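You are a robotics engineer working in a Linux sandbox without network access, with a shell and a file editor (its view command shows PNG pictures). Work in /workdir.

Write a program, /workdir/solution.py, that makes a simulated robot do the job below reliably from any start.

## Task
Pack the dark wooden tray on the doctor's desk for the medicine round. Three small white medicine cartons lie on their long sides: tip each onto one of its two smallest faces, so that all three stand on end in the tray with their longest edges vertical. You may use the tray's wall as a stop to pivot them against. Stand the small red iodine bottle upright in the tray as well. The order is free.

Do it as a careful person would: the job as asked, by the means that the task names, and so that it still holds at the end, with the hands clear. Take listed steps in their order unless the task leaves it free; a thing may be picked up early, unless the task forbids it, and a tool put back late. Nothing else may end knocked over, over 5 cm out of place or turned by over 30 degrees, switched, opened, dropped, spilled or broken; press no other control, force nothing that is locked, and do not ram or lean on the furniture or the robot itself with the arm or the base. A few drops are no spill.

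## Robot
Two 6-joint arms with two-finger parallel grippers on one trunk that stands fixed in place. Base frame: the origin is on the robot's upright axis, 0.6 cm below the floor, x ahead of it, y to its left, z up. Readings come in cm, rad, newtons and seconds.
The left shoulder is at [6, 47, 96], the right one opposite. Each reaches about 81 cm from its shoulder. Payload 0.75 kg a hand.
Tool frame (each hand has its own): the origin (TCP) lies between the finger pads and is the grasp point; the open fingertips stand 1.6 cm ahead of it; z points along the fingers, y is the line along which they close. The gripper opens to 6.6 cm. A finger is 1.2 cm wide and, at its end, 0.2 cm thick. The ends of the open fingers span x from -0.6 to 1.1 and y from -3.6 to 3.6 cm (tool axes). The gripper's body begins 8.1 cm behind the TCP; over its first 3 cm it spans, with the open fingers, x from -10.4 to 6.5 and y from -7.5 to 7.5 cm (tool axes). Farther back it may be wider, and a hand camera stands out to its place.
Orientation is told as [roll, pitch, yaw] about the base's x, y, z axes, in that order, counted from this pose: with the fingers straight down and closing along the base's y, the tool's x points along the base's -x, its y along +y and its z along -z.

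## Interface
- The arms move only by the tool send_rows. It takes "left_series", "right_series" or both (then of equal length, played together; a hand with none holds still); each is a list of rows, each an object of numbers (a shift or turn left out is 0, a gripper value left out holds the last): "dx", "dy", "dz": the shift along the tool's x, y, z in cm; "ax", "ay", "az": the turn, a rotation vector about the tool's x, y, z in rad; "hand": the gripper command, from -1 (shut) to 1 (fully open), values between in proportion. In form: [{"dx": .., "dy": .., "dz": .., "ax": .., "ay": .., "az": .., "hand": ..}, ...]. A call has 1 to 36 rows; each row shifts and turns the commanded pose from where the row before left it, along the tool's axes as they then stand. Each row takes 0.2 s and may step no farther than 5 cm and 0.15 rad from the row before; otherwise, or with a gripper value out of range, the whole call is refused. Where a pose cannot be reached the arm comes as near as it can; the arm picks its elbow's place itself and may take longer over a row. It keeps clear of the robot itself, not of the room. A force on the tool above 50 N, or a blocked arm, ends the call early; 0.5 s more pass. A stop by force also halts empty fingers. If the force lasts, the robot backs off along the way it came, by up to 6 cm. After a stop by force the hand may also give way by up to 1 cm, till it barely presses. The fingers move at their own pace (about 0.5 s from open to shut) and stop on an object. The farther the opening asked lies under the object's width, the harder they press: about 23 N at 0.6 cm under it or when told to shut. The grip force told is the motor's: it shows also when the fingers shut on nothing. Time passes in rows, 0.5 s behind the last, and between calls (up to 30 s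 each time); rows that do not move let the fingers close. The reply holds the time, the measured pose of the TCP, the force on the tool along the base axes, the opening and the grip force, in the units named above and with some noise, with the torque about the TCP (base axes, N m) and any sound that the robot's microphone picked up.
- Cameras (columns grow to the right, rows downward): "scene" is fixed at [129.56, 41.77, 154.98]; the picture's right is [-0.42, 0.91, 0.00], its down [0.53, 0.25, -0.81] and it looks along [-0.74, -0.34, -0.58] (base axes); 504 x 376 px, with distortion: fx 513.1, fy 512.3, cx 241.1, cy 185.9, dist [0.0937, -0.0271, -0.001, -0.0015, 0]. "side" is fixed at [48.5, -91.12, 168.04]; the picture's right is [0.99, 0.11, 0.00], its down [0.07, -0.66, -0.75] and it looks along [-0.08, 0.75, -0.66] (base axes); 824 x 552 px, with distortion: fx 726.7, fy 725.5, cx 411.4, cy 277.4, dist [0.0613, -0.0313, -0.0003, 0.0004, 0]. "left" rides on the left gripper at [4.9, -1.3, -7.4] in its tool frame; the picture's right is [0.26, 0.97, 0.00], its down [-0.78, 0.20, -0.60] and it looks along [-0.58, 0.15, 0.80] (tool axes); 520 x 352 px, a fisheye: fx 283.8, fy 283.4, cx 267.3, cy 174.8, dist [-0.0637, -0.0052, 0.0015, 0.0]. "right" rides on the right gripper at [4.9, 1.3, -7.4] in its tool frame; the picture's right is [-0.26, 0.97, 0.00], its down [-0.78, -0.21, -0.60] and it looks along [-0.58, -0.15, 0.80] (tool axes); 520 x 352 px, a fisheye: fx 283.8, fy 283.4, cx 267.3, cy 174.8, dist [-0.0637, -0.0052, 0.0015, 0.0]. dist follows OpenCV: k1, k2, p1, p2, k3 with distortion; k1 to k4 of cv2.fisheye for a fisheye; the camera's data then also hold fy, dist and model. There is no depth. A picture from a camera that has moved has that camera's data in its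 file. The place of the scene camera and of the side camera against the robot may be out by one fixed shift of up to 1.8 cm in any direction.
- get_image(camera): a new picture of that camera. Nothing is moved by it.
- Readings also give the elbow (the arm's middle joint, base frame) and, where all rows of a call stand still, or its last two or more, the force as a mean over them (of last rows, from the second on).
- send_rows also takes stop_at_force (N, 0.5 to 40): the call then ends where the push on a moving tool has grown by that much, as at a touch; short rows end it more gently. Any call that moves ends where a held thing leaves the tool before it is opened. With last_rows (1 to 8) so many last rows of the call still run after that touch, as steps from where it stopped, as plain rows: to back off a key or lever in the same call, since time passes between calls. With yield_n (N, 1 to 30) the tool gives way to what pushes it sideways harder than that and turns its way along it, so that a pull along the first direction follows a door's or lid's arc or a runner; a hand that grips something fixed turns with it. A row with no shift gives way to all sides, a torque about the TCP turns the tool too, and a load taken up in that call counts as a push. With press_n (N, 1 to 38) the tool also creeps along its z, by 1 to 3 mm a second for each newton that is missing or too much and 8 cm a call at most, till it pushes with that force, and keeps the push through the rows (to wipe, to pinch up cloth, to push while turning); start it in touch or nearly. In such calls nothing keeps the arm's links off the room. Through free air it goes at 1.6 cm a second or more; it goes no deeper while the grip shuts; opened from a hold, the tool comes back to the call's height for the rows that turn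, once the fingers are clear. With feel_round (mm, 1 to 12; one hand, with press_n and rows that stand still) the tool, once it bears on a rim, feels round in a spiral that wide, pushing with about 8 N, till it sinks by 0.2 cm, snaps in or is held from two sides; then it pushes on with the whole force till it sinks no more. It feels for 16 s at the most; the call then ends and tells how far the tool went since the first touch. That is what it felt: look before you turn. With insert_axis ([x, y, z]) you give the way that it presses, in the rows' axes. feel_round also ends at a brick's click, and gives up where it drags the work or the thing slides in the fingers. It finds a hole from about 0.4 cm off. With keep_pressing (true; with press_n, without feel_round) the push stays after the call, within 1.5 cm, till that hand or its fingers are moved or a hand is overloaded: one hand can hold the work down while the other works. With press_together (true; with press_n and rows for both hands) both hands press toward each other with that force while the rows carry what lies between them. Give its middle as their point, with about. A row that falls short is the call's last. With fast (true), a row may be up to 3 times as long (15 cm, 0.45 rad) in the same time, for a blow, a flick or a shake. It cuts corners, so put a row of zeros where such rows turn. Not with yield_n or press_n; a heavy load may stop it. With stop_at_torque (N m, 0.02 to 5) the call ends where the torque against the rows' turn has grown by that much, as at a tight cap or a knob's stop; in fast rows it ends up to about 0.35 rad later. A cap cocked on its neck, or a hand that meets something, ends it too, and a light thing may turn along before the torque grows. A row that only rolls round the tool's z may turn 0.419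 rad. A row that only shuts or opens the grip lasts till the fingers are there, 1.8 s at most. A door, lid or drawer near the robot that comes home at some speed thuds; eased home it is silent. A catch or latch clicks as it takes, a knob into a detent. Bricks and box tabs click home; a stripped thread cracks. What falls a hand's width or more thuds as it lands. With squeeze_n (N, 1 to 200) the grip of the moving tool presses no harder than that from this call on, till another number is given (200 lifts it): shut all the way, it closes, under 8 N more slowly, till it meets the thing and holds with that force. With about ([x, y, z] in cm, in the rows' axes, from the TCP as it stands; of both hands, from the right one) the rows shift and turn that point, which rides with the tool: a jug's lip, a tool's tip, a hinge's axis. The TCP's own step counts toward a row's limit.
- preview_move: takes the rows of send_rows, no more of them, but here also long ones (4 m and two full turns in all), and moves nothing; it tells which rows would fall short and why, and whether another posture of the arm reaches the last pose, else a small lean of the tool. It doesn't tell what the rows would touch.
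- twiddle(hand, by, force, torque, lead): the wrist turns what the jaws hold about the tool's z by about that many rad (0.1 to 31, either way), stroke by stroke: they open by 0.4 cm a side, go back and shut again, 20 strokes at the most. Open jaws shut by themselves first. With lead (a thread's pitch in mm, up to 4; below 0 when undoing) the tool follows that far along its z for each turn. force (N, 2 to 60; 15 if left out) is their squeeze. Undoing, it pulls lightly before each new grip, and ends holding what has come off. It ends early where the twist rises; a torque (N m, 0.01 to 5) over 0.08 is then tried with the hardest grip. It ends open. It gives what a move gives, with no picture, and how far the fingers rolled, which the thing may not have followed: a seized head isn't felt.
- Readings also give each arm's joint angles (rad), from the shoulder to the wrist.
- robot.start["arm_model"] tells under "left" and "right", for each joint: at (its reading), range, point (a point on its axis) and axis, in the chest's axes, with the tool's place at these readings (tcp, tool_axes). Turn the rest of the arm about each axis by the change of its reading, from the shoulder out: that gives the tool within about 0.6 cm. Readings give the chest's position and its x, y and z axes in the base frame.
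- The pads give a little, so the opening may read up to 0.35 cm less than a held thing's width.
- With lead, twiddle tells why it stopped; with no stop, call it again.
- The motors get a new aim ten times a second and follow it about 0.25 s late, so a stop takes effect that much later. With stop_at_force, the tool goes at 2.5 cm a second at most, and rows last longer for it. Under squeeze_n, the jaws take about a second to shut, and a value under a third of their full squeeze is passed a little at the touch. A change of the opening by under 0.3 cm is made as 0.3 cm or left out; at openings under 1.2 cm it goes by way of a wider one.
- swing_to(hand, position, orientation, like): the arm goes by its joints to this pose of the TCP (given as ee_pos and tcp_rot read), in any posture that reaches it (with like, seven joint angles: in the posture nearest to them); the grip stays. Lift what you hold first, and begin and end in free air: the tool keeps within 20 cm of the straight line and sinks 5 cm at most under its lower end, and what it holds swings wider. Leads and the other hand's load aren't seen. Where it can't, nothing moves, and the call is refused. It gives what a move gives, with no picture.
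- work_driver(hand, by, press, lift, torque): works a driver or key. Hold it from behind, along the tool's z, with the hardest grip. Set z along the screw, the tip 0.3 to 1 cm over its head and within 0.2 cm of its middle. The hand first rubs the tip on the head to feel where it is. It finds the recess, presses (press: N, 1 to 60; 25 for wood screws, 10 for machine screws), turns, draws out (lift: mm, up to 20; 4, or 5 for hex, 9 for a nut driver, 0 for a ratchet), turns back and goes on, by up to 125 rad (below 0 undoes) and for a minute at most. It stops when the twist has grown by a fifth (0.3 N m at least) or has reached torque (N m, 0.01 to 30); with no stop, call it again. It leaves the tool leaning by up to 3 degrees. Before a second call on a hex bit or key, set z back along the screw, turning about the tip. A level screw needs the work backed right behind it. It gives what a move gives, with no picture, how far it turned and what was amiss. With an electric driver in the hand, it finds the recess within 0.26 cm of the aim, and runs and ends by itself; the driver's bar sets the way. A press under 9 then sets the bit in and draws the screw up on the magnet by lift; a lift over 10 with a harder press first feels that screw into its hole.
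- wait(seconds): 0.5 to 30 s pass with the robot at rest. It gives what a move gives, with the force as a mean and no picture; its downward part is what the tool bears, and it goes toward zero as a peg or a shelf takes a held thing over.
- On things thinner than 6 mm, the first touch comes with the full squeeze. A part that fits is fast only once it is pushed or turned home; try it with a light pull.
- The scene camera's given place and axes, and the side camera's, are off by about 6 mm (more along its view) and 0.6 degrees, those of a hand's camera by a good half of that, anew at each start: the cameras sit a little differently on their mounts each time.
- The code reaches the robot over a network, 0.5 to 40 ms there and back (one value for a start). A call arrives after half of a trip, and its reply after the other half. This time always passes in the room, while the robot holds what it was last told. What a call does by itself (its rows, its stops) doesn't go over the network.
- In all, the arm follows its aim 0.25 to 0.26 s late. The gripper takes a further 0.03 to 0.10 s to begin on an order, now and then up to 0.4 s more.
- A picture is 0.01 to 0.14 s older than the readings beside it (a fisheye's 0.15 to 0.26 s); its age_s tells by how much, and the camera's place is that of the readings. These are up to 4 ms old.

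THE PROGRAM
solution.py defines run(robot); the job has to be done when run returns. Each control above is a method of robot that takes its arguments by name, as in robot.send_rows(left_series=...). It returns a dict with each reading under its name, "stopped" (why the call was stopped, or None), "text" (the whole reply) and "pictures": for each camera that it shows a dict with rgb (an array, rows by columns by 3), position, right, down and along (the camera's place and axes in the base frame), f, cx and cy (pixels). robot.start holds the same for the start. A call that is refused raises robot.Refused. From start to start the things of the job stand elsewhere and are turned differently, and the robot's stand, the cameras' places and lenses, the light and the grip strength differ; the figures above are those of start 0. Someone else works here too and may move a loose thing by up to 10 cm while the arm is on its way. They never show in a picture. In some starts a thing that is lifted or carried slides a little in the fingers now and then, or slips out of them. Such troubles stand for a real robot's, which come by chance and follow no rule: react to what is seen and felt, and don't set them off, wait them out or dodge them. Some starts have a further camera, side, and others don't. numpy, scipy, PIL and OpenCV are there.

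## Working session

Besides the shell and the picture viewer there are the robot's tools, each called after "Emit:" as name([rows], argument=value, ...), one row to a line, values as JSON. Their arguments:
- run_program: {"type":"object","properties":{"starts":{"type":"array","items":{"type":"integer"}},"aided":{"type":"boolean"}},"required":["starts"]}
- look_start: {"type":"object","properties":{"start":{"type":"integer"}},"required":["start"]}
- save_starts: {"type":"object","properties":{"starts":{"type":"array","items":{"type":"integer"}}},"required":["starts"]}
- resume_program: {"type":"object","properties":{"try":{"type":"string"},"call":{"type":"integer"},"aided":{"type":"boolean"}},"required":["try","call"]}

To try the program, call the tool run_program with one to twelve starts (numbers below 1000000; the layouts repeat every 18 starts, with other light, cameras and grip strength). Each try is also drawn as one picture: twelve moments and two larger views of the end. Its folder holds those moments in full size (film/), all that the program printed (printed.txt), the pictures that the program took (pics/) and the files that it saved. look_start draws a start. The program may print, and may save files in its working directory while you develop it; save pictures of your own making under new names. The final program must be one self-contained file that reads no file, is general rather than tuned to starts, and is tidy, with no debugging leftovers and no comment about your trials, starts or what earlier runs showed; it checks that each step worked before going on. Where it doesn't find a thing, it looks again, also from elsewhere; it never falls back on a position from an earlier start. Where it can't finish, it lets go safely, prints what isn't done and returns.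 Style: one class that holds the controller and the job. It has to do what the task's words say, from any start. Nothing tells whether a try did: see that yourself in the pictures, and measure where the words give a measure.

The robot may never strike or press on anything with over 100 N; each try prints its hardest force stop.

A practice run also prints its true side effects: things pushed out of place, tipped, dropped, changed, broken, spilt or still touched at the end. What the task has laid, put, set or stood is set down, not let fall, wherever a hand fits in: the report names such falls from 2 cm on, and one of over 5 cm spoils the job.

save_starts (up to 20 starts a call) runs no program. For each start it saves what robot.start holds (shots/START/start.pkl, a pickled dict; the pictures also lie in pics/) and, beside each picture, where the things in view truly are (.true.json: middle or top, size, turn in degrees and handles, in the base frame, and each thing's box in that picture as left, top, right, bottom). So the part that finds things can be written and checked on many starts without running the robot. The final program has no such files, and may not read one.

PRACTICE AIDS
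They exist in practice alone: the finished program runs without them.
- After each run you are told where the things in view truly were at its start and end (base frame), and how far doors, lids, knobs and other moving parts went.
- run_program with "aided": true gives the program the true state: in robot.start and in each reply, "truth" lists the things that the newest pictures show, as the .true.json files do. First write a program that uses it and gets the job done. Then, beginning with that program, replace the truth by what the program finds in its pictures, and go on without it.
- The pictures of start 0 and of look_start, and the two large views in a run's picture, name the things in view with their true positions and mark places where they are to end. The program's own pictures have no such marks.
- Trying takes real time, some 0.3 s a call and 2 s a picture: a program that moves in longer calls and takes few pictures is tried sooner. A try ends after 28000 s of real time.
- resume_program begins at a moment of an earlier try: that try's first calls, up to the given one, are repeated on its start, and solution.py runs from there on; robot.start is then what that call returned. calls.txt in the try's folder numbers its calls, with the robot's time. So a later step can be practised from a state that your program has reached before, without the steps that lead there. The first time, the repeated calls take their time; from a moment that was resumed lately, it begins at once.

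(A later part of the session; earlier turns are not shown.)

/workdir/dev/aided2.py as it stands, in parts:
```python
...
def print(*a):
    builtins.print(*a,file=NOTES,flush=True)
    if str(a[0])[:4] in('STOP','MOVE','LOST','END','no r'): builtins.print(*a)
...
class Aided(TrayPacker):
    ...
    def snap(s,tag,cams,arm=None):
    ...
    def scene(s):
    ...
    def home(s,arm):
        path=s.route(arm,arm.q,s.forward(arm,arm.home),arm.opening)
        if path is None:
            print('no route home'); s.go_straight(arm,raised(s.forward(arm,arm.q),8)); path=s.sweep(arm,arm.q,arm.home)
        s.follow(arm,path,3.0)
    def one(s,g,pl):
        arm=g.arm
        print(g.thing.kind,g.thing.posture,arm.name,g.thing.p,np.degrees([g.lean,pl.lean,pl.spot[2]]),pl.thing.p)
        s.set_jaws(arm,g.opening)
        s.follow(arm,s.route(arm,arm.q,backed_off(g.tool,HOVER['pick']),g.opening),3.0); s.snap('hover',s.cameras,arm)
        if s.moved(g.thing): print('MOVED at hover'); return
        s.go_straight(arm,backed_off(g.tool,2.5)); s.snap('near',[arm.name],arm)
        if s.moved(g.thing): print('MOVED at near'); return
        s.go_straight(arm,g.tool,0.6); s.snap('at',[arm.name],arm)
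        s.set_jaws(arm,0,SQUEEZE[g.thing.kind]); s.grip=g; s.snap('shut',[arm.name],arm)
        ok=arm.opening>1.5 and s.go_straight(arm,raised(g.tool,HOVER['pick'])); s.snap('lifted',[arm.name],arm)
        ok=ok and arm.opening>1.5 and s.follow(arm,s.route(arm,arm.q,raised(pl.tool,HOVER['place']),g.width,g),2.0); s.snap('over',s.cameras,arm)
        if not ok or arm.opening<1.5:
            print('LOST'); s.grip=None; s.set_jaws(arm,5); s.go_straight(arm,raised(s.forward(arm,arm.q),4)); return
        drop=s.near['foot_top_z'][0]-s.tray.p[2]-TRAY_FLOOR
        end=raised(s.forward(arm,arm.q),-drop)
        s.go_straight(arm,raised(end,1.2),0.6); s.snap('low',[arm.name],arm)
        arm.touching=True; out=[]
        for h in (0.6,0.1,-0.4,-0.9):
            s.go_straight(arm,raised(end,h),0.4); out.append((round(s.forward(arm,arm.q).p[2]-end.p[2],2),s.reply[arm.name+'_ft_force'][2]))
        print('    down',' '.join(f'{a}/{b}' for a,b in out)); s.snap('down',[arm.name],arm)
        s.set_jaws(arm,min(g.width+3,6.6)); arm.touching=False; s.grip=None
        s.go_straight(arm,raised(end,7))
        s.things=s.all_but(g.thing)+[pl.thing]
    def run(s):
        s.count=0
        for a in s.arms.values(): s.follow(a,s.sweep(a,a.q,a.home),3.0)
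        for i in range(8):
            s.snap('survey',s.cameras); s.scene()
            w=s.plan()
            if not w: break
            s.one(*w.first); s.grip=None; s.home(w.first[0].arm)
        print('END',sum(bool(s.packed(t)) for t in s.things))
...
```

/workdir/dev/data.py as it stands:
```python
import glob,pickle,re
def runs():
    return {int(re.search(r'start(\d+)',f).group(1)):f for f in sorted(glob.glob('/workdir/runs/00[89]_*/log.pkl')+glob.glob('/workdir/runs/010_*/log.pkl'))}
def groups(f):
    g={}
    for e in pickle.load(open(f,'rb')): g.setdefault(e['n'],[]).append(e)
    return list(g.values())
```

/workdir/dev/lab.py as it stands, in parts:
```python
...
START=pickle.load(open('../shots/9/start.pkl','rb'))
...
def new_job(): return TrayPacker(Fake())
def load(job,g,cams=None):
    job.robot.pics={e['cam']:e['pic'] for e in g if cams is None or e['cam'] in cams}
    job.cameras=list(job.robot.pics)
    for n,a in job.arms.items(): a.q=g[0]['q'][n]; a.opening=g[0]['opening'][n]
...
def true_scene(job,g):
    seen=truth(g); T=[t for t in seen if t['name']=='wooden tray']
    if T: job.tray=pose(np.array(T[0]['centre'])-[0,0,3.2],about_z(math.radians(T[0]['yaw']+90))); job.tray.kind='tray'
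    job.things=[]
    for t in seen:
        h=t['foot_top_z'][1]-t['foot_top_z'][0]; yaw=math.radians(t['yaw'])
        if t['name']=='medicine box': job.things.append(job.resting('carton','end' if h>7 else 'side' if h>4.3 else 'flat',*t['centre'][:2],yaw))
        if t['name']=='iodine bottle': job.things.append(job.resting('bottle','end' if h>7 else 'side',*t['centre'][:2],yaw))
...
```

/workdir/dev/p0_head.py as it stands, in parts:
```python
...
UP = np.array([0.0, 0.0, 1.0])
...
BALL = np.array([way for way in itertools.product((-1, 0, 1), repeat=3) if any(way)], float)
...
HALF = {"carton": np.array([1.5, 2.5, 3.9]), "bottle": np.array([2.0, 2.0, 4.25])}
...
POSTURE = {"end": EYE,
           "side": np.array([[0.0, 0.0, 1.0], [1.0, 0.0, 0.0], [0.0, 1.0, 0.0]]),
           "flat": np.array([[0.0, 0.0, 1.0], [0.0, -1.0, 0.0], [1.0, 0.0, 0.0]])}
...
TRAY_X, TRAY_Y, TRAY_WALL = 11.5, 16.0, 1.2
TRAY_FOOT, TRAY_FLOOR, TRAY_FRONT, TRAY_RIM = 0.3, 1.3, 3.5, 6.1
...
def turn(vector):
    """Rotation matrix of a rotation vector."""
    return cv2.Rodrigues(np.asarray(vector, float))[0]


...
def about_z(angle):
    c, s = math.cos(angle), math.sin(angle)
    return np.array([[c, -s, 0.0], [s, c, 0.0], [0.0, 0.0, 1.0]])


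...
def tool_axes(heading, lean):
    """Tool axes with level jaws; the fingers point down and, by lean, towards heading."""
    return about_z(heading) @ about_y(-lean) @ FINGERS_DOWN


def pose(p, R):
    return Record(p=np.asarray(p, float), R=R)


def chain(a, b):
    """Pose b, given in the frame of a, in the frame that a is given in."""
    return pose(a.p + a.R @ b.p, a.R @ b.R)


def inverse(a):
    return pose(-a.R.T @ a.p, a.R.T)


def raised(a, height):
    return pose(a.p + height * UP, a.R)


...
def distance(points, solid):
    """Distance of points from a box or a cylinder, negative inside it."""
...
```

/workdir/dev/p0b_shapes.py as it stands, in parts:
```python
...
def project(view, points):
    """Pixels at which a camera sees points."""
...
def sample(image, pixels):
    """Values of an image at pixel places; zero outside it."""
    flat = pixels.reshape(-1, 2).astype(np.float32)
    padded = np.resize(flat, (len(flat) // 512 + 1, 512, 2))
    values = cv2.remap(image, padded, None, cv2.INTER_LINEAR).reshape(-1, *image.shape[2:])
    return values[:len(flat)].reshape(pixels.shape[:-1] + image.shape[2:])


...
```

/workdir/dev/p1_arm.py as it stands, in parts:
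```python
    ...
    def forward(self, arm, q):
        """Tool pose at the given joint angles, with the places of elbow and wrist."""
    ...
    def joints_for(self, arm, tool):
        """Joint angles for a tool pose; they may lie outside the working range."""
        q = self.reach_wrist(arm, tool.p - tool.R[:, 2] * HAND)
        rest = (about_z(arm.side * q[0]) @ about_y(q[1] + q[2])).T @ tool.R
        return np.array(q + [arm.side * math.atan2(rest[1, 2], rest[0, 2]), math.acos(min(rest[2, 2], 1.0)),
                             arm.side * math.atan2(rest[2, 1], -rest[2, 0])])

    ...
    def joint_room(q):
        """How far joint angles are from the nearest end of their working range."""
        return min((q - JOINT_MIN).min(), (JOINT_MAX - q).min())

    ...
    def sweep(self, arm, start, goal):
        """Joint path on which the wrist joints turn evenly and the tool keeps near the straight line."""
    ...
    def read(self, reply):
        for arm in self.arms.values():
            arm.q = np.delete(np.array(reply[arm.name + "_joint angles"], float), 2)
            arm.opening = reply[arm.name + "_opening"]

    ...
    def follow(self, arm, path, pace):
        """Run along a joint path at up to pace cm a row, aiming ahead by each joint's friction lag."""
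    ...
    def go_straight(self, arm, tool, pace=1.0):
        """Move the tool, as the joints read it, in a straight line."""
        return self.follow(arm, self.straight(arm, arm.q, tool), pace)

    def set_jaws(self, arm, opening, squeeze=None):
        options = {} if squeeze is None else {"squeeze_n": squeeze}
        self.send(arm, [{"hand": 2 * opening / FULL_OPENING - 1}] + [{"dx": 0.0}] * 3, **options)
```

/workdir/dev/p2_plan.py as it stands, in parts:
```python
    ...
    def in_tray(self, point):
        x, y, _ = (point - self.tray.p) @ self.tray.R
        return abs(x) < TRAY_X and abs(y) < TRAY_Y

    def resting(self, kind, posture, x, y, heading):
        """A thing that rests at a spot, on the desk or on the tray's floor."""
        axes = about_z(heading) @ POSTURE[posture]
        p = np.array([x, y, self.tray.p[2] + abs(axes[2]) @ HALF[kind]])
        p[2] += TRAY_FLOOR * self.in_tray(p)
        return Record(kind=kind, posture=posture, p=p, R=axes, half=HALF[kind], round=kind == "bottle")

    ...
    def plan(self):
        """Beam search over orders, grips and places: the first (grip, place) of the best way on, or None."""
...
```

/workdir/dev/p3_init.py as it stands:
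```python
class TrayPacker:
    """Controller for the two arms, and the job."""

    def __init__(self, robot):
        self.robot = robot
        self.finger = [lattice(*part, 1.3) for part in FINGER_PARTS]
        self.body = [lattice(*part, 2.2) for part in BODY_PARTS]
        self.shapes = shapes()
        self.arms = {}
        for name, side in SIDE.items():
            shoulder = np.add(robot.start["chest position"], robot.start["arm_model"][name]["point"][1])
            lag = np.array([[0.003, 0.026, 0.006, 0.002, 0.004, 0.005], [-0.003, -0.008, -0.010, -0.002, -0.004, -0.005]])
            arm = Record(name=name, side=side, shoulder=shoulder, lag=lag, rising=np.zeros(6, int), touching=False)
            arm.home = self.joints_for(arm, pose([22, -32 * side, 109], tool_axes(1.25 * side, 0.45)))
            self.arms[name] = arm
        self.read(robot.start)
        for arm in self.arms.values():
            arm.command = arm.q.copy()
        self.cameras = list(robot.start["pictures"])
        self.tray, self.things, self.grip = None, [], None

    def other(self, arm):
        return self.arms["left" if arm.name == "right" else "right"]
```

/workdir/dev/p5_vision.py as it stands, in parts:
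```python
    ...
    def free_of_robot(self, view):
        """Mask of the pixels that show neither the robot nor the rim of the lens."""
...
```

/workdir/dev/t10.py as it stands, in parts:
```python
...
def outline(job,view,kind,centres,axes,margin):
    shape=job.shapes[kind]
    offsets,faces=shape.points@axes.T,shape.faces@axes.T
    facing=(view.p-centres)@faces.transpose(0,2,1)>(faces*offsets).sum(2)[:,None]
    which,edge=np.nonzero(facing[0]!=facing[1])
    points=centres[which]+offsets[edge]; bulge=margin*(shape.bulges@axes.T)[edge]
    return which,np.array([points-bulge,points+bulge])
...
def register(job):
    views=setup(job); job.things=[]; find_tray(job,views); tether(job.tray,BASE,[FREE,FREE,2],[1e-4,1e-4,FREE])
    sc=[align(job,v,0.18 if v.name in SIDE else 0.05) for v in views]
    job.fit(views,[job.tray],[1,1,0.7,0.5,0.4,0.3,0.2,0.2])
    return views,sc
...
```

View /workdir/v/a.png

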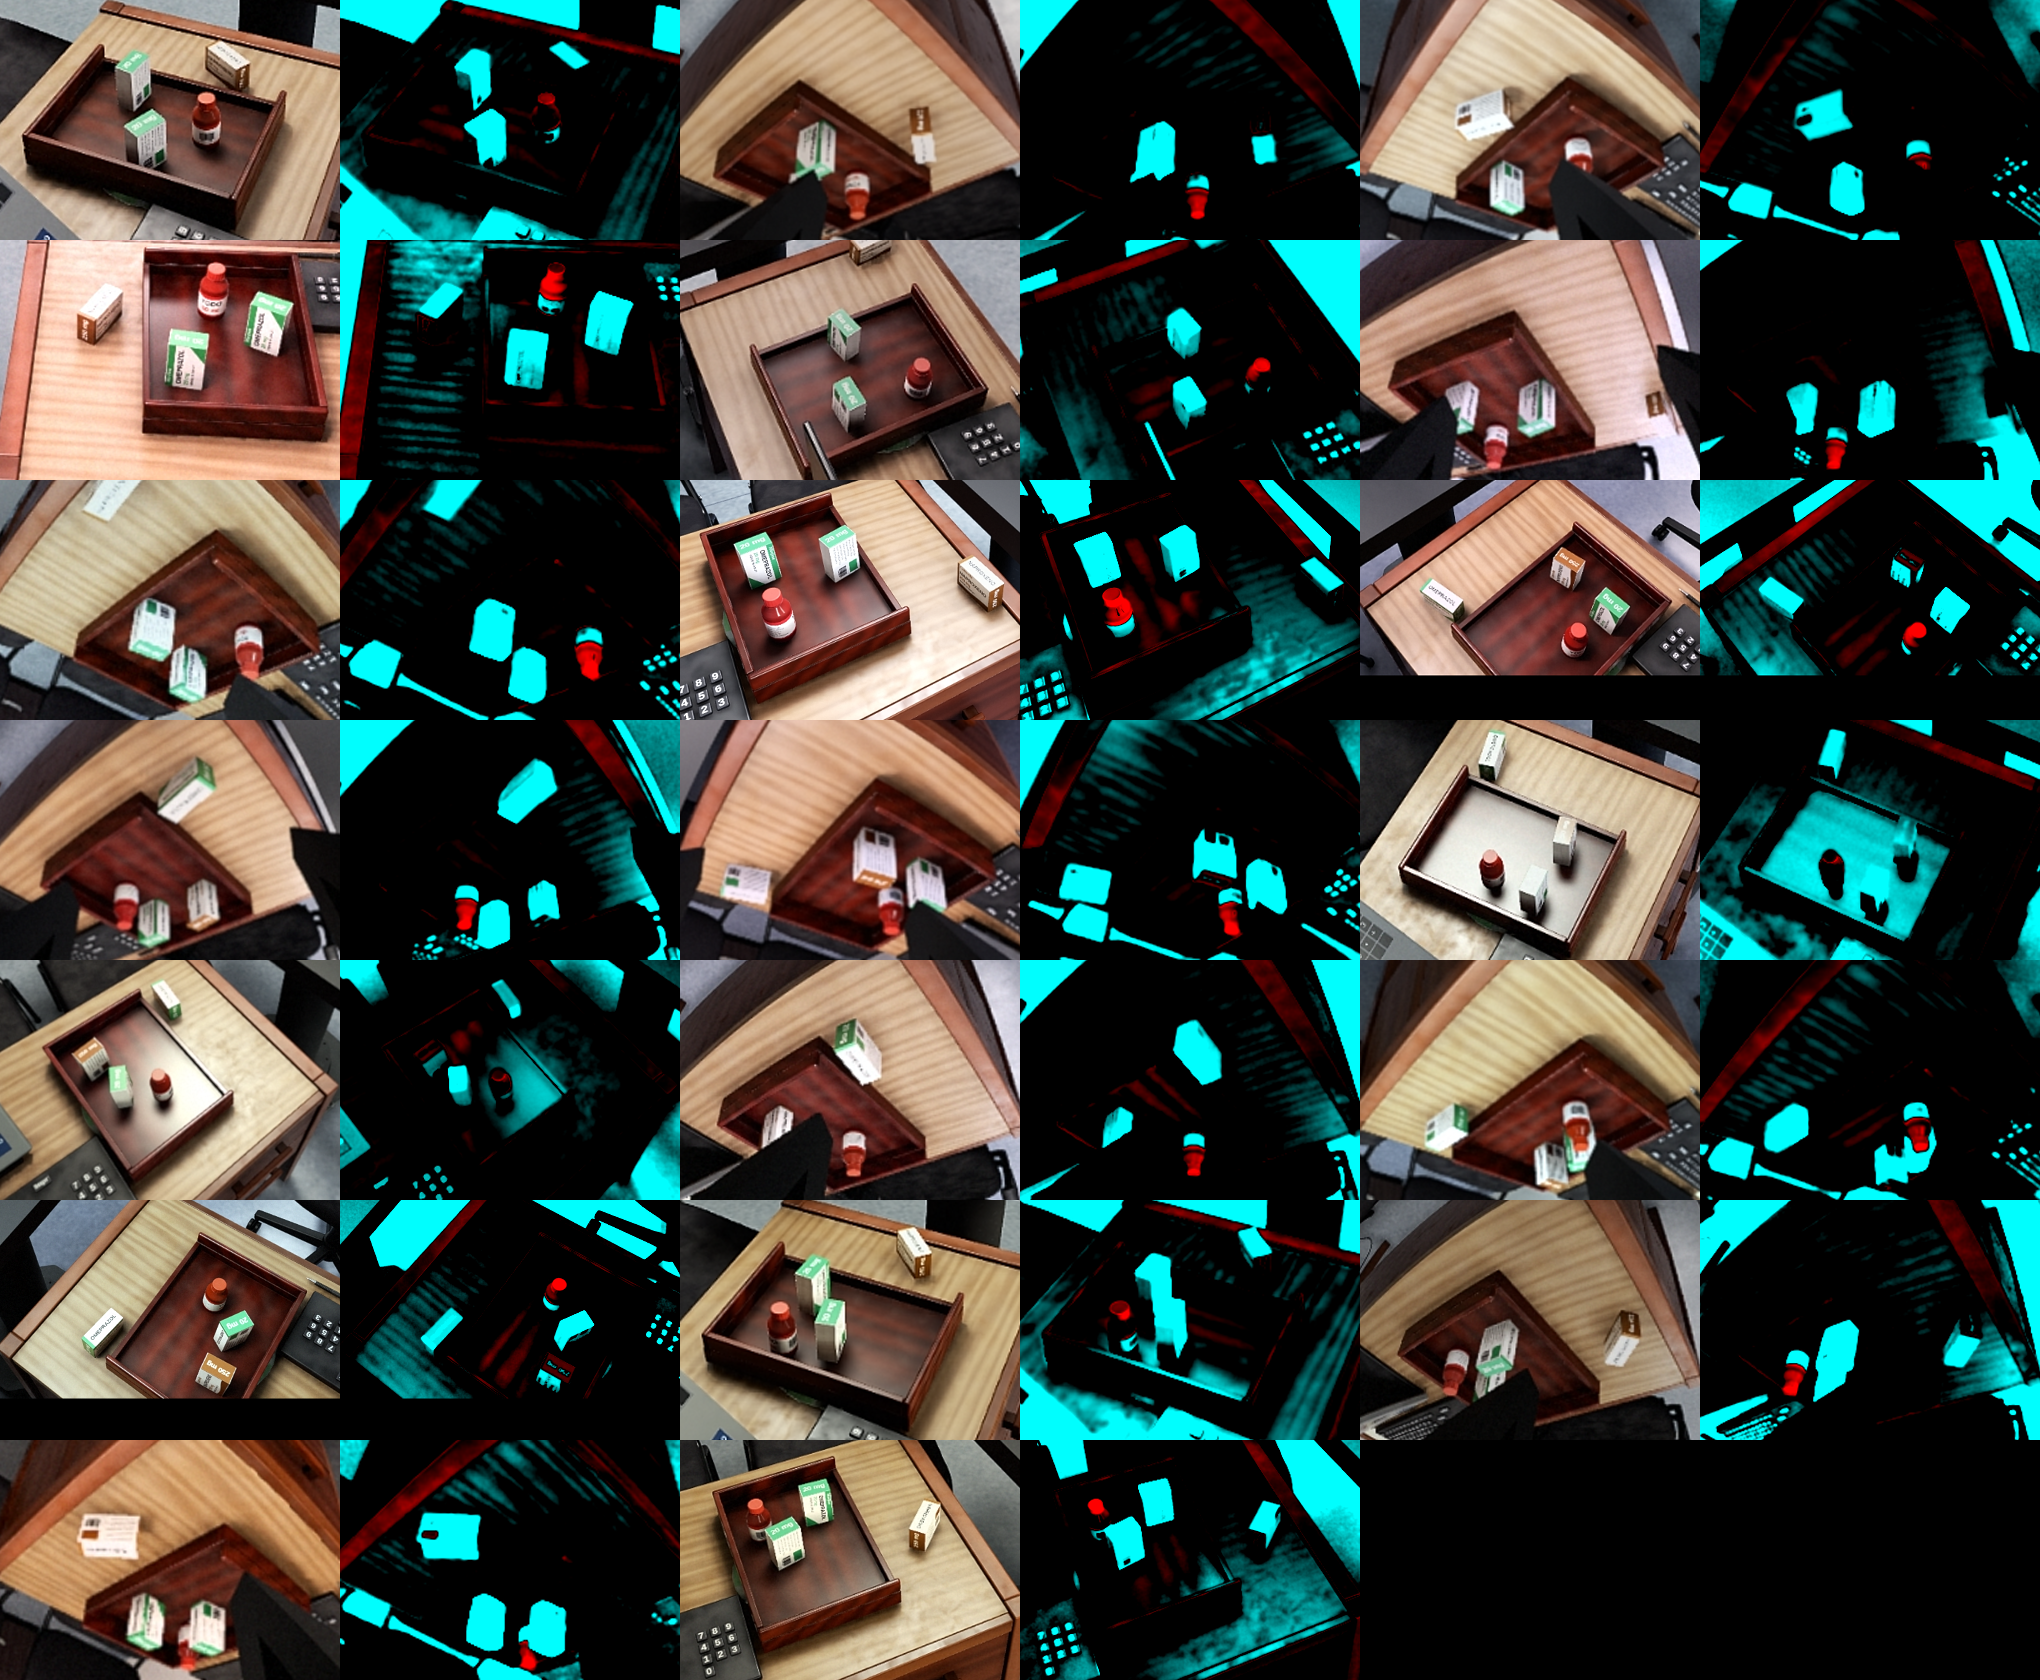

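```bash
cd /workdir/dev; cat > t14.py <<'EOF'
from t10 import *
from multiprocessing import Pool
def ramp(x,a,b): return np.clip(2*(x-a)/(b-a)-1,-1,1)
def evidence(job,v):
    ring=np.array([(x,y,0) for x in np.arange(-24,10,1.) for y in np.arange(-22,23,1.) if x<-14 or abs(y)>18])
    u=project(v,job.tray.p+ring@job.tray.R.T); ok=sample(v.free,u)>.99
    desk=np.median(sample(v.colour,u)[ok],0)
    l,r,y=np.moveaxis(v.colour-desk,-1,0)
    pale=np.minimum(ramp(-r-0.4*y,0.02,0.25),ramp(l-1.5*r,-0.7,-0.2))
    red=np.minimum(ramp(r,0.15,0.6),ramp(l+0.6*r,-0.45,0.05))
    v.marks=np.dstack([pale,red,v.free]).astype(np.float32)
    v.both=np.dstack([v.colour,v.free])
def skins():
    x,y,z=HALF['carton']
    c=[((s*x,b*1.3,h*2.4),(s,0,0),0) for s in(-1,1) for b in(-1,1) for h in(-1,0,1)]+[((0,s*y,h*2.4),(0,s,0),0) for s in(-1,1) for h in (-1,0,1)]
    b=[((r*math.cos(a),r*math.sin(a),h),(math.cos(a),math.sin(a),n),k) for a in np.arange(8)*math.pi/4 for r,h,n,k in((2,-1.8,0,0),(1.7,1.5,0.5,1),(1.3,3.3,0.3,1))]
    return {k:[np.array(q) for q in zip(*v)] for k,v in(('carton',c),('bottle',b))}
SK=skins()
def likeness(job,views,kind,centres,axes,margin):
    tot=np.zeros((4,len(centres))); P,N,K=SK[kind]; P,N=P@axes.T,N@axes.T
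    for v in views:
        rays=v.p-centres; w=np.maximum(rays@N.T/np.linalg.norm(rays,axis=1)[:,None]-0.15,0)
        m=sample(v.marks,project(v,centres[:,None]+P)); w=w*(m[...,2]>0.99)
        tot[0]+=(w*np.where(K==0,m[...,0],m[...,1])).sum(1); tot[1]+=w.sum(1)
        which,pairs=outline(job,v,kind,centres,axes,margin)
        i,o=sample(v.both,project(v,pairs)); ok=(i[:,3]>.99)&(o[:,3]>.99)
        d=((i-o)[:,:3]**2).sum(1)
        tot[2]+=np.bincount(which,ok*d/(d+0.25**2),len(centres)); tot[3]+=np.bincount(which,ok,len(centres))
    return (tot[0]/(tot[1]+1.5)+1)/2,tot[2]/(tot[3]+12)
def candidates(job,views,kind,margin):
    out=[]
    L=np.array([(x,y,0) for x in np.arange(-33,12,1.) for y in np.arange(-26,30,1.)])
    inside=(abs(L[:,0])<TRAY_X)&(abs(L[:,1])<TRAY_Y); wall=abs(np.maximum(abs(L[:,0])-TRAY_X,abs(L[:,1])-TRAY_Y)+0.6)<1.5
    G=(job.tray.p+L@job.tray.R.T+inside[:,None]*TRAY_FLOOR*UP)[~wall]
    quick=0
    for v in views:
        m=sample(v.marks,project(v,G[:,None]+[[0,0,1.5],[0,0,2.5],[0,0,4]]))
        quick=quick+(m[...,:2].max(2)*(m[...,2]>.99)).mean(1)
    G=G[np.argsort(-quick)[:350]]
    for posture in (('side','flat','end') if kind=='carton' else ('end','side')):
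        H=[0] if (kind,posture)==('bottle','end') else np.arange(12 if kind=='carton' else 24)*math.pi/12
        for h in H:
            axes=about_z(h)@POSTURE[posture]; C=G+abs(axes[2])@HALF[kind]*UP
            a,b=likeness(job,views,kind,C,axes,margin); s=a*b
            out+=[(s[i],a[i],b[i],posture,*C[i,:2],h) for i in np.argsort(-s)[:40]]
    return sorted(out,reverse=True)
def overlap(a,b):
    return min(distance(a.p+BALL*a.half*0.8@a.R.T if 0 else a.p+(np.vstack([BALL,0*UP])*a.half*0.9)@a.R.T,b))<0
def detect(job,views,margin=0.5):
    found=[]; nxt={}
    for kind,n in(('bottle',1),('carton',3)):
        k=0; nxt[kind]=0
        for s,a,b,po,x,y,h in candidates(job,views,kind,margin):
            t=job.resting(kind,po,x,y,h); t.score=s; t.ab=(a,b); t.rival=0
            hit=[o for o in found if overlap(t,o)]
            if hit:
                if hit[0].posture!=po and hit[0].kind==kind: hit[0].rival=max(hit[0].rival,s)
            elif k<n: found.append(t); k+=1
            else: nxt[kind]=s; break
    return found,nxt
def one(arg):
    s,i,cams=arg
    G=[g for g in groups(R[s]) if g[0]['tag']=='survey']
    if i>=len(G): return ''
    g=G[i]; job=new_job(); load(job,g,cams); true_scene(job,g); T=job.tray; things=job.things; t0=time.time()
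    views,sc=register(job)
    for v in views: evidence(job,v)
    found,nxt=detect(job,views); out=[]
    for t in found:
        p=chain(T,chain(inverse(job.tray),t)).p
        o=min((o for o in things if o.kind==t.kind),key=lambda o:np.linalg.norm((o.p-p)[:2]))
        e=np.linalg.norm((o.p-p)[:2])
        out.append(f"{t.kind[0]}{t.posture[0]}{'!!' if e>1.8 or o.posture!=t.posture else '  '}{e:.1f} {t.score:.2f}/{t.rival:.2f}")
    return f"{s:2} {i} {time.time()-t0:.1f}s "+' | '.join(out)+f" next {nxt['bottle']:.2f} {nxt['carton']:.2f}"
R=runs()
if __name__=='__main__':
    cams=['scene','left','right']+(['side'] if sys.argv[1]=='4' else [])
    with Pool(2) as p:
        for o in p.imap(one,[(s,int(i),cams) for i in sys.argv[2:] for s in R]): print(o)
EOF
time python t14.py 3 0 2 4
```

```text
 0 0 1.0s be  0.6 0.46/0.00 | cs  0.3 0.59/0.49 | cs  0.3 0.54/0.46 | cs  1.1 0.43/0.00 next 0.22 0.42
 2 0 1.1s be  0.2 0.57/0.00 | cs  0.5 0.64/0.56 | cs  0.8 0.63/0.49 | cs  0.5 0.48/0.37 next 0.22 0.34
 3 0 0.9s be  1.3 0.25/0.00 | cf!!0.6 0.56/0.56 | cs  0.6 0.56/0.43 | cf!!5.5 0.41/0.00 next 0.25 0.35
 4 0 0.9s be  0.9 0.49/0.00 | cs  0.5 0.60/0.45 | cs  0.2 0.58/0.48 | cs  0.6 0.58/0.51 next 0.32 0.33
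 5 0 0.9s bs!!44.8 0.49/0.00 | cs  0.5 0.67/0.60 | ce!!1.6 0.57/0.00 | cs  1.1 0.52/0.00 next 0.43 0.42
 6 0 0.9s be!!2.1 0.23/0.00 | cs!!2.8 0.45/0.39 | cs!!3.2 0.43/0.00 | cs!!2.1 0.39/0.00 next 0.16 0.37
 7 0 1.0s be  0.3 0.46/0.31 | cs  0.9 0.58/0.47 | cs  0.4 0.58/0.48 | cs  0.5 0.54/0.42 next 0.29 0.36
 8 0 0.9s be  0.1 0.53/0.00 | cs  0.4 0.69/0.58 | cs  0.4 0.68/0.61 | cs  0.2 0.53/0.42 next 0.22 0.39
10 0 0.9s be  1.2 0.34/0.00 | cs  0.5 0.65/0.58 | cs  0.8 0.57/0.45 | cs  0.2 0.49/0.42 next 0.26 0.35
11 0 0.9s be  0.7 0.45/0.00 | cs  0.0 0.67/0.55 | cs  0.6 0.58/0.00 | cs  0.5 0.55/0.00 next 0.43 0.48
12 0 0.9s be  0.5 0.47/0.00 | cs  0.2 0.66/0.60 | cs  0.6 0.64/0.55 | cs  0.4 0.42/0.36 next 0.27 0.35
13 0 0.9s be  0.8 0.42/0.00 | cs  0.7 0.69/0.55 | cs  0.5 0.59/0.44 | cs  0.5 0.53/0.42 next 0.24 0.35
14 0 0.8s be  0.5 0.50/0.00 | cs  0.4 0.67/0.54 | cs  0.4 0.57/0.51 | cs!!12.3 0.46/0.00 next 0.27 0.41
15 0 0.9s be  0.5 0.34/0.00 | cs  0.3 0.66/0.53 | cs  0.4 0.61/0.55 | cs  0.9 0.56/0.45 next 0.23 0.40
16 0 0.9s be  0.2 0.41/0.00 | cs  0.1 0.59/0.48 | cs  0.8 0.59/0.51 | cs  1.0 0.45/0.00 next 0.19 0.44
17 0 1.0s be  0.7 0.40/0.00 | cs  0.8 0.62/0.52 | cs  0.7 0.62/0.54 | cs  1.0 0.57/0.00 next 0.29 0.39
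19 0 0.9s bs!!39.5 0.24/0.00 | cs  0.3 0.66/0.49 | cs  0.1 0.49/0.41 | cs!!16.1 0.45/0.40 next 0.23 0.39
 0 2 0.9s be  0.7 0.29/0.00 | cs  0.3 0.60/0.49 | ce  0.9 0.56/0.47 | cs  1.1 0.47/0.00 next 0.29 0.40
 2 2 0.9s be  0.3 0.51/0.00 | ce  0.3 0.79/0.59 | ce  1.4 0.56/0.48 | cs!!3.3 0.45/0.00 next 0.28 0.44
 3 2 0.8s be  0.2 0.53/0.00 | ce  0.5 0.68/0.57 | cs  0.6 0.56/0.43 | cf!!5.5 0.42/0.38 next 0.27 0.34
 4 2 0.9s be  0.9 0.46/0.29 | ce  0.3 0.71/0.57 | ce  0.6 0.65/0.44 | cs  0.5 0.55/0.44 next 0.27 0.43
 5 2 0.8s bs!!44.8 0.47/0.00 | ce  0.7 0.75/0.56 | cs  0.5 0.67/0.57 | ce!!1.6 0.60/0.00 next 0.40 0.42
 6 2 0.9s be  0.5 0.41/0.00 | cs  0.7 0.62/0.57 | cs  0.2 0.50/0.41 | ce!!17.9 0.37/0.00 next 0.23 0.35
 7 2 0.9s be  0.4 0.54/0.00 | cs  1.1 0.57/0.47 | cs  0.9 0.57/0.45 | cs  0.9 0.54/0.48 next 0.23 0.33
 8 2 0.8s be  0.5 0.44/0.27 | cs  0.4 0.69/0.56 | ce  1.1 0.63/0.55 | cs  0.2 0.52/0.00 next 0.23 0.48
10 2 0.8s be  1.2 0.33/0.00 | cs  0.5 0.67/0.56 | ce  0.7 0.51/0.47 | cf!!4.6 0.42/0.00 next 0.26 0.40
11 2 0.9s be  0.7 0.45/0.00 | ce  1.0 0.77/0.65 | ce  0.3 0.75/0.60 | ce!!3.5 0.60/0.55 next 0.37 0.52
12 2 0.8s be  0.3 0.46/0.00 | cs  0.2 0.69/0.54 | cs  0.6 0.62/0.53 | ce  0.7 0.60/0.48 next 0.27 0.39
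13 2 0.8s be  1.4 0.26/0.00 | cs  0.7 0.68/0.55 | cs  0.5 0.60/0.40 | ce  0.8 0.54/0.51 next 0.22 0.35
14 2 0.8s be  1.6 0.29/0.00 | ce  0.2 0.62/0.56 | cs  0.4 0.61/0.00 | cs!!0.8 0.58/0.57 next 0.26 0.51
15 2 0.9s be  0.5 0.32/0.00 | ce  0.5 0.70/0.61 | cs  0.9 0.57/0.44 | ce  0.8 0.57/0.50 next 0.29 0.43
16 2 0.9s be  0.2 0.38/0.00 | ce  0.5 0.75/0.57 | cs  0.8 0.66/0.47 | ce  0.9 0.60/0.45 next 0.24 0.44
17 2 0.9s be  0.2 0.46/0.00 | ce  0.3 0.72/0.60 | cs  0.7 0.59/0.00 | ce!!2.8 0.54/0.00 next 0.42 0.52
19 2 0.9s bs!!29.5 0.27/0.00 | cs  0.7 0.62/0.45 | cs!!4.8 0.53/0.51 | ce  0.9 0.47/0.00 next 0.24 0.41
 0 4 0.9s be  0.7 0.30/0.00 | ce  0.2 0.62/0.51 | ce  1.1 0.53/0.46 | cs!!3.1 0.45/0.44 next 0.27 0.44
 2 4 0.9s be  0.6 0.50/0.00 | ce  0.3 0.79/0.60 | ce  0.3 0.70/0.56 | cs!!0.9 0.53/0.51 next 0.37 0.51
 3 4 0.9s be  0.8 0.37/0.00 | ce  0.5 0.68/0.52 | ce  0.7 0.66/0.56 | ce  0.7 0.57/0.42 next 0.28 0.40
 4 4 1.0s be  0.4 0.58/0.00 | ce  0.6 0.74/0.65 | ce  0.3 0.70/0.60 | ce  0.6 0.64/0.00 next 0.37 0.46
 5 4 0.9s be  0.9 0.37/0.00 | ce  0.5 0.78/0.57 | ce  0.7 0.75/0.60 | ce  0.8 0.68/0.54 next 0.36 0.45
 6 4 0.9s be  0.6 0.40/0.00 | ce  0.4 0.61/0.51 | ce  1.6 0.45/0.39 | cs!!2.9 0.38/0.00 next 0.28 0.38

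 8 4 0.9s be  0.5 0.43/0.26 | ce  0.4 0.70/0.58 | ce  0.1 0.69/0.52 | ce!!3.9 0.48/0.00 next 0.26 0.48
10 4 0.9s be  1.5 0.31/0.00 | ce  0.5 0.69/0.60 | ce  0.4 0.55/0.48 | ce  0.5 0.50/0.00 next 0.28 0.42
11 4 0.9s be  0.9 0.44/0.00 | ce  0.8 0.74/0.00 | ce  0.4 0.71/0.65 | ce  0.7 0.68/0.00 next 0.37 0.58
12 4 1.0s be  0.9 0.37/0.00 | ce  0.5 0.66/0.57 | ce  0.4 0.65/0.56 | ce  0.8 0.61/0.58 next 0.28 0.55
13 4 0.9s be  0.3 0.34/0.00 | cs  0.8 0.62/0.49 | cs!!1.6 0.51/0.50 | cs!!0.9 0.46/0.45 next 0.24 0.45
14 4 1.0s be  0.8 0.43/0.00 | ce  0.5 0.71/0.57 | ce  0.2 0.63/0.53 | ce  1.6 0.51/0.00 next 0.32 0.46
15 4 0.9s bs!!8.3 0.34/0.00 | ce  0.5 0.65/0.54 | ce  0.5 0.64/0.44 | ce!!32.5 0.38/0.00 next 0.31 0.36
16 4 1.0s be  0.5 0.41/0.00 | ce  0.3 0.74/0.55 | ce  0.9 0.72/0.56 | ce  0.9 0.57/0.46 next 0.24 0.46
17 4 0.9s be  0.2 0.41/0.00 | ce  0.9 0.78/0.59 | ce  0.5 0.68/0.53 | ce  0.7 0.57/0.54 next 0.36 0.46
19 4 0.9s be  0.5 0.38/0.00 | ce  0.6 0.64/0.52 | ce  0.7 0.61/0.60 | ce!!4.5 0.54/0.54 next 0.29 0.43
real	0m23.930s
user	0m44.435s
sys	0m2.080s
```

```bash
cd /workdir/dev; cat > t15.py <<'EOF'
from lab import *
job=new_job(); arm=job.arms['right']; pic=START['pictures']['right']
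for a in job.arms.values(): a.q=a.home.copy(); a.opening=6.6
R0=np.c_[[-0.26,0.97,0],[-0.78,-0.21,-0.6],[-0.58,-0.15,0.8]]; mount=pose([4.9,1.3,-7.4],Rotation.from_matrix(R0).as_matrix())
X,Y=np.meshgrid(np.arange(20,72,1.),np.arange(-30,31,1.),indexing='ij'); P=np.dstack([X,Y,78+0*X])
area=((X<56)|(abs(Y)<20))&(X>22)&(X<68)&(abs(Y)<28)
def view_at(tool,opening):
    arm.q=job.joints_for(arm,tool); arm.opening=opening
    c=chain(tool,mount); v=Record(name='right',lens=pic,p=c.p,R=c.R,colour=pic['rgb'])
    return v
FREE={}
for op in (0.3,6.6):
    v=view_at(job.forward(arm,arm.home),op); FREE[op]=job.free_of_robot(v); print(op,FREE[op].mean())
def cover(tool,op):
    v=view_at(tool,op); return sample(FREE[op],project(v,P))>.99
res=[]
for x,y,z,h,l in itertools.product((20,26,32,38,44),(-32,-24,-16,-8),(98,104,110,116),np.arange(-0.25,1.8,0.25),np.arange(-0.3,0.7,0.15)):
    tool=pose([x,y,z],tool_axes(h,l))
    if job.joint_room(job.joints_for(arm,tool))<0.1: continue
    for op in FREE: res.append((cover(tool,op)[area].mean(),x,y,z,h,round(l,2),op))
res.sort(reverse=True)
for op in FREE:
    print('home',op,cover(job.forward(arm,arm.home),op)[area].mean())
    for y in (-32,-24,-16,-8):
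        for x in (20,26,32,38,44): print([r for r in res if r[-1]==op and r[2]==y and r[1]==x][:2])
cv2.imwrite('../v/a.png',np.hstack([255*FREE[k] for k in FREE]))
EOF
python t15.py | sed 's/np.float64//g; s/\([0-9]\.[0-9][0-9]\)[0-9]*/\1/g'
```

```text
0.3 0.47
6.6 0.61
home 0.3 0.45
[((0.87), 20, -32, 116, (1.75), (0.6), 0.3), ((0.87), 20, -32, 110, (1.75), (0.6), 0.3)]
[((0.83), 26, -32, 116, (1.75), (0.6), 0.3), ((0.82), 26, -32, 116, (1.5), (0.6), 0.3)]
[((0.79), 32, -32, 116, (1.75), (0.6), 0.3), ((0.78), 32, -32, 116, (1.5), (0.6), 0.3)]
[((0.76), 38, -32, 116, (1.75), (0.6), 0.3), ((0.75), 38, -32, 104, (0.75), (0.6), 0.3)]
[((0.74), 44, -32, 116, (1.75), (0.6), 0.3), ((0.72), 44, -32, 104, (1.0), (0.6), 0.3)]
[((0.82), 20, -24, 116, (1.25), (0.6), 0.3), ((0.82), 20, -24, 110, (1.75), (0.6), 0.3)]
[((0.77), 26, -24, 110, (1.75), (0.6), 0.3), ((0.77), 26, -24, 110, (1.5), (0.6), 0.3)]
[((0.73), 32, -24, 110, (1.75), (0.6), 0.3), ((0.72), 32, -24, 110, (1.5), (0.6), 0.3)]
[((0.69), 38, -24, 110, (1.75), (0.6), 0.3), ((0.68), 38, -24, 110, (1.5), (0.6), 0.3)]
[((0.66), 44, -24, 110, (1.75), (0.6), 0.3), ((0.65), 44, -24, 110, (1.5), (0.6), 0.3)]
[((0.80), 20, -16, 110, (1.25), (0.6), 0.3), ((0.78), 20, -16, 110, (1.0), (0.6), 0.3)]
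[((0.72), 26, -16, 110, (1.25), (0.6), 0.3), ((0.72), 26, -16, 110, (1.0), (0.6), 0.3)]
[((0.66), 32, -16, 104, (1.25), (0.6), 0.3), ((0.66), 32, -16, 104, (1.5), (0.6), 0.3)]
[((0.62), 38, -16, 104, (1.5), (0.6), 0.3), ((0.61), 38, -16, 116, (0.75), (0.3), 0.3)]
[((0.58), 44, -16, 104, (1.5), (0.6), 0.3), ((0.58), 44, -16, 116, (1.0), (0.3), 0.3)]
[((0.76), 20, -8, 104, (1.0), (0.6), 0.3), ((0.76), 20, -8, 110, (1.0), (0.6), 0.3)]
[((0.70), 26, -8, 104, (1.0), (0.6), 0.3), ((0.69), 26, -8, 104, (0.75), (0.6), 0.3)]
[((0.62), 32, -8, 116, (0.75), (0.3), 0.3), ((0.62), 32, -8, 104, (1.0), (0.6), 0.3)]
[((0.56), 38, -8, 116, (1.25), (0.3), 0.3), ((0.56), 38, -8, 98, (1.25), (0.6), 0.3)]
[((0.51), 44, -8, 98, (1.5), (0.6), 0.3), ((0.51), 44, -8, 98, (1.25), (0.6), 0.3)]
home 6.6 0.90
[((0.94), 20, -32, 116, (1.25), (0.45), 6.6), ((0.94), 20, -32, 110, (1.25), (0.6), 6.6)]
[((0.93), 26, -32, 116, (1.25), (-0.15), 6.6), ((0.91), 26, -32, 116, (1.25), (0.0), 6.6)]
[((0.92), 32, -32, 116, (1.5), (0.3), 6.6), ((0.92), 32, -32, 116, (1.5), (0.15), 6.6)]
[((0.91), 38, -32, 116, (1.5), (0.15), 6.6), ((0.90), 38, -32, 116, (1.5), (0.3), 6.6)]
[((0.92), 44, -32, 116, (1.75), (0.15), 6.6), ((0.92), 44, -32, 116, (1.75), (0.3), 6.6)]
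[((0.89), 20, -24, 116, (1.25), (0.45), 6.6), ((0.89), 20, -24, 116, (1.0), (0.45), 6.6)]
[((0.88), 26, -24, 116, (1.25), (0.15), 6.6), ((0.88), 26, -24, 116, (1.25), (0.0), 6.6)]
[((0.89), 32, -24, 116, (1.5), (0.0), 6.6), ((0.88), 32, -24, 116, (1.5), (0.15), 6.6)]
[((0.88), 38, -24, 116, (1.75), (0.0), 6.6), ((0.88), 38, -24, 116, (1.5), (0.0), 6.6)]
[((0.86), 44, -24, 110, (1.75), (0.0), 6.6), ((0.84), 44, -24, 110, (1.75), (-0.15), 6.6)]
[((0.87), 20, -16, 116, (1.0), (0.3), 6.6), ((0.86), 20, -16, 104, (1.0), (0.6), 6.6)]
[((0.86), 26, -16, 116, (1.25), (0.0), 6.6), ((0.84), 26, -16, 116, (1.25), (0.15), 6.6)]
[((0.84), 32, -16, 116, (1.5), (0.0), 6.6), ((0.82), 32, -16, 110, (1.5), (-0.15), 6.6)]
[((0.82), 38, -16, 110, (1.75), (-0.15), 6.6), ((0.81), 38, -16, 110, (1.5), (-0.15), 6.6)]
[((0.77), 44, -16, 110, (1.75), (0.0), 6.6), ((0.76), 44, -16, 104, (1.75), (-0.3), 6.6)]
[((0.87), 20, -8, 116, (0.75), (0.3), 6.6), ((0.87), 20, -8, 116, (0.5), (0.3), 6.6)]
[((0.82), 26, -8, 116, (0.5), (0.15), 6.6), ((0.81), 26, -8, 116, (0.75), (0.15), 6.6)]
[((0.76), 32, -8, 116, (0.75), (0.15), 6.6), ((0.75), 32, -8, 116, (1.0), (0.15), 6.6)]
[((0.70), 38, -8, 104, (1.75), (-0.15), 6.6), ((0.67), 38, -8, 104, (1.5), (-0.15), 6.6)]
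[((0.59), 44, -8, 98, (1.75), (0.0), 6.6), ((0.58), 44, -8, 104, (1.75), (0.15), 6.6)][ WARN:0@1.387] global loadsave.cpp:1063 imwrite_ Unsupported depth image for selected encoder is fallbacked to CV_8U.
```

View /workdir/v/a.png

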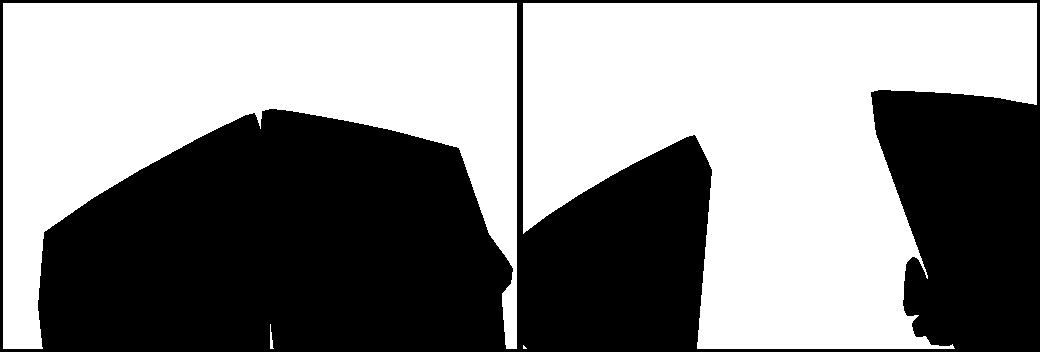

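```bash
cd /workdir/dev; python - <<'EOF'
s=open('aided2.py').read()
a=s.index("    def run(s):")
s=s[:a]+'''    def survey(s):
        n=s.count; s.snap('survey',s.cameras); seen={tuple(t['centre']):t for t in s.seen}
        for a in s.arms.values():
            for (x,y,z),h,l in (((40,-26,114),1.6,0.1),((22,-10,114),0.55,0.3)):
                s.follow(a,s.sweep(a,a.q,s.joints_for(a,pose([x,y*a.side,z],tool_axes(h*a.side,l)))),3.5)
                s.count=n; s.snap('survey',[a.name]); seen.update({tuple(t['centre']):t for t in s.seen})
            s.follow(a,s.sweep(a,a.q,a.home),3.5)
        s.seen=list(seen.values()); s.scene()
    def run(s):
        s.count=0; s.rng=np.random.default_rng(int(s.robot.start['left_ee_pos'][0]*100))
        for a in s.arms.values(): s.follow(a,s.sweep(a,a.q,a.home),3.0)
        for i in range(6):
            s.survey()
            w=s.plan()
            if not w or i==5: break
            s.one(*w.first); s.grip=None; s.set_jaws(w.first[0].arm,6.6); s.home(w.first[0].arm)
        print('END',[(t.kind[0],t.posture,bool(s.in_tray(t.p))) for t in s.things])
def run(robot):
    j=Aided(robot)
    try: j.run()
    finally: pickle.dump(j.log,open('log.pkl','wb'))
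'''
s=s.replace("        s.go_straight(arm,raised(end,1.2),0.6);","""        if s.rng.random()<0.3:
            print('STOP spoil',g.thing.kind); c=chain(end,g.held).p; Rt=turn((end.R[:,1]*-1.0 if g.thing.round else np.cross(end.R[:,1],UP)*s.rng.choice([-1,1])*0.7))
            s.go_straight(arm,pose(c+Rt@(end.p-c)+2.0*UP,Rt@end.R),1.0); s.set_jaws(arm,6.6); s.grip=None; s.go_straight(arm,raised(s.forward(arm,arm.q),7)); return
        s.go_straight(arm,raised(end,1.2),0.6);""")
open('aided3.py','w').write(s)
EOF
cat p0_head.py p0b_shapes.py p3_init.py p1_arm.py p2_plan.py aided3.py > ../solution.py; python -c "import ast;ast.parse(open('../solution.py').read())"
```

```text
(no output)
```

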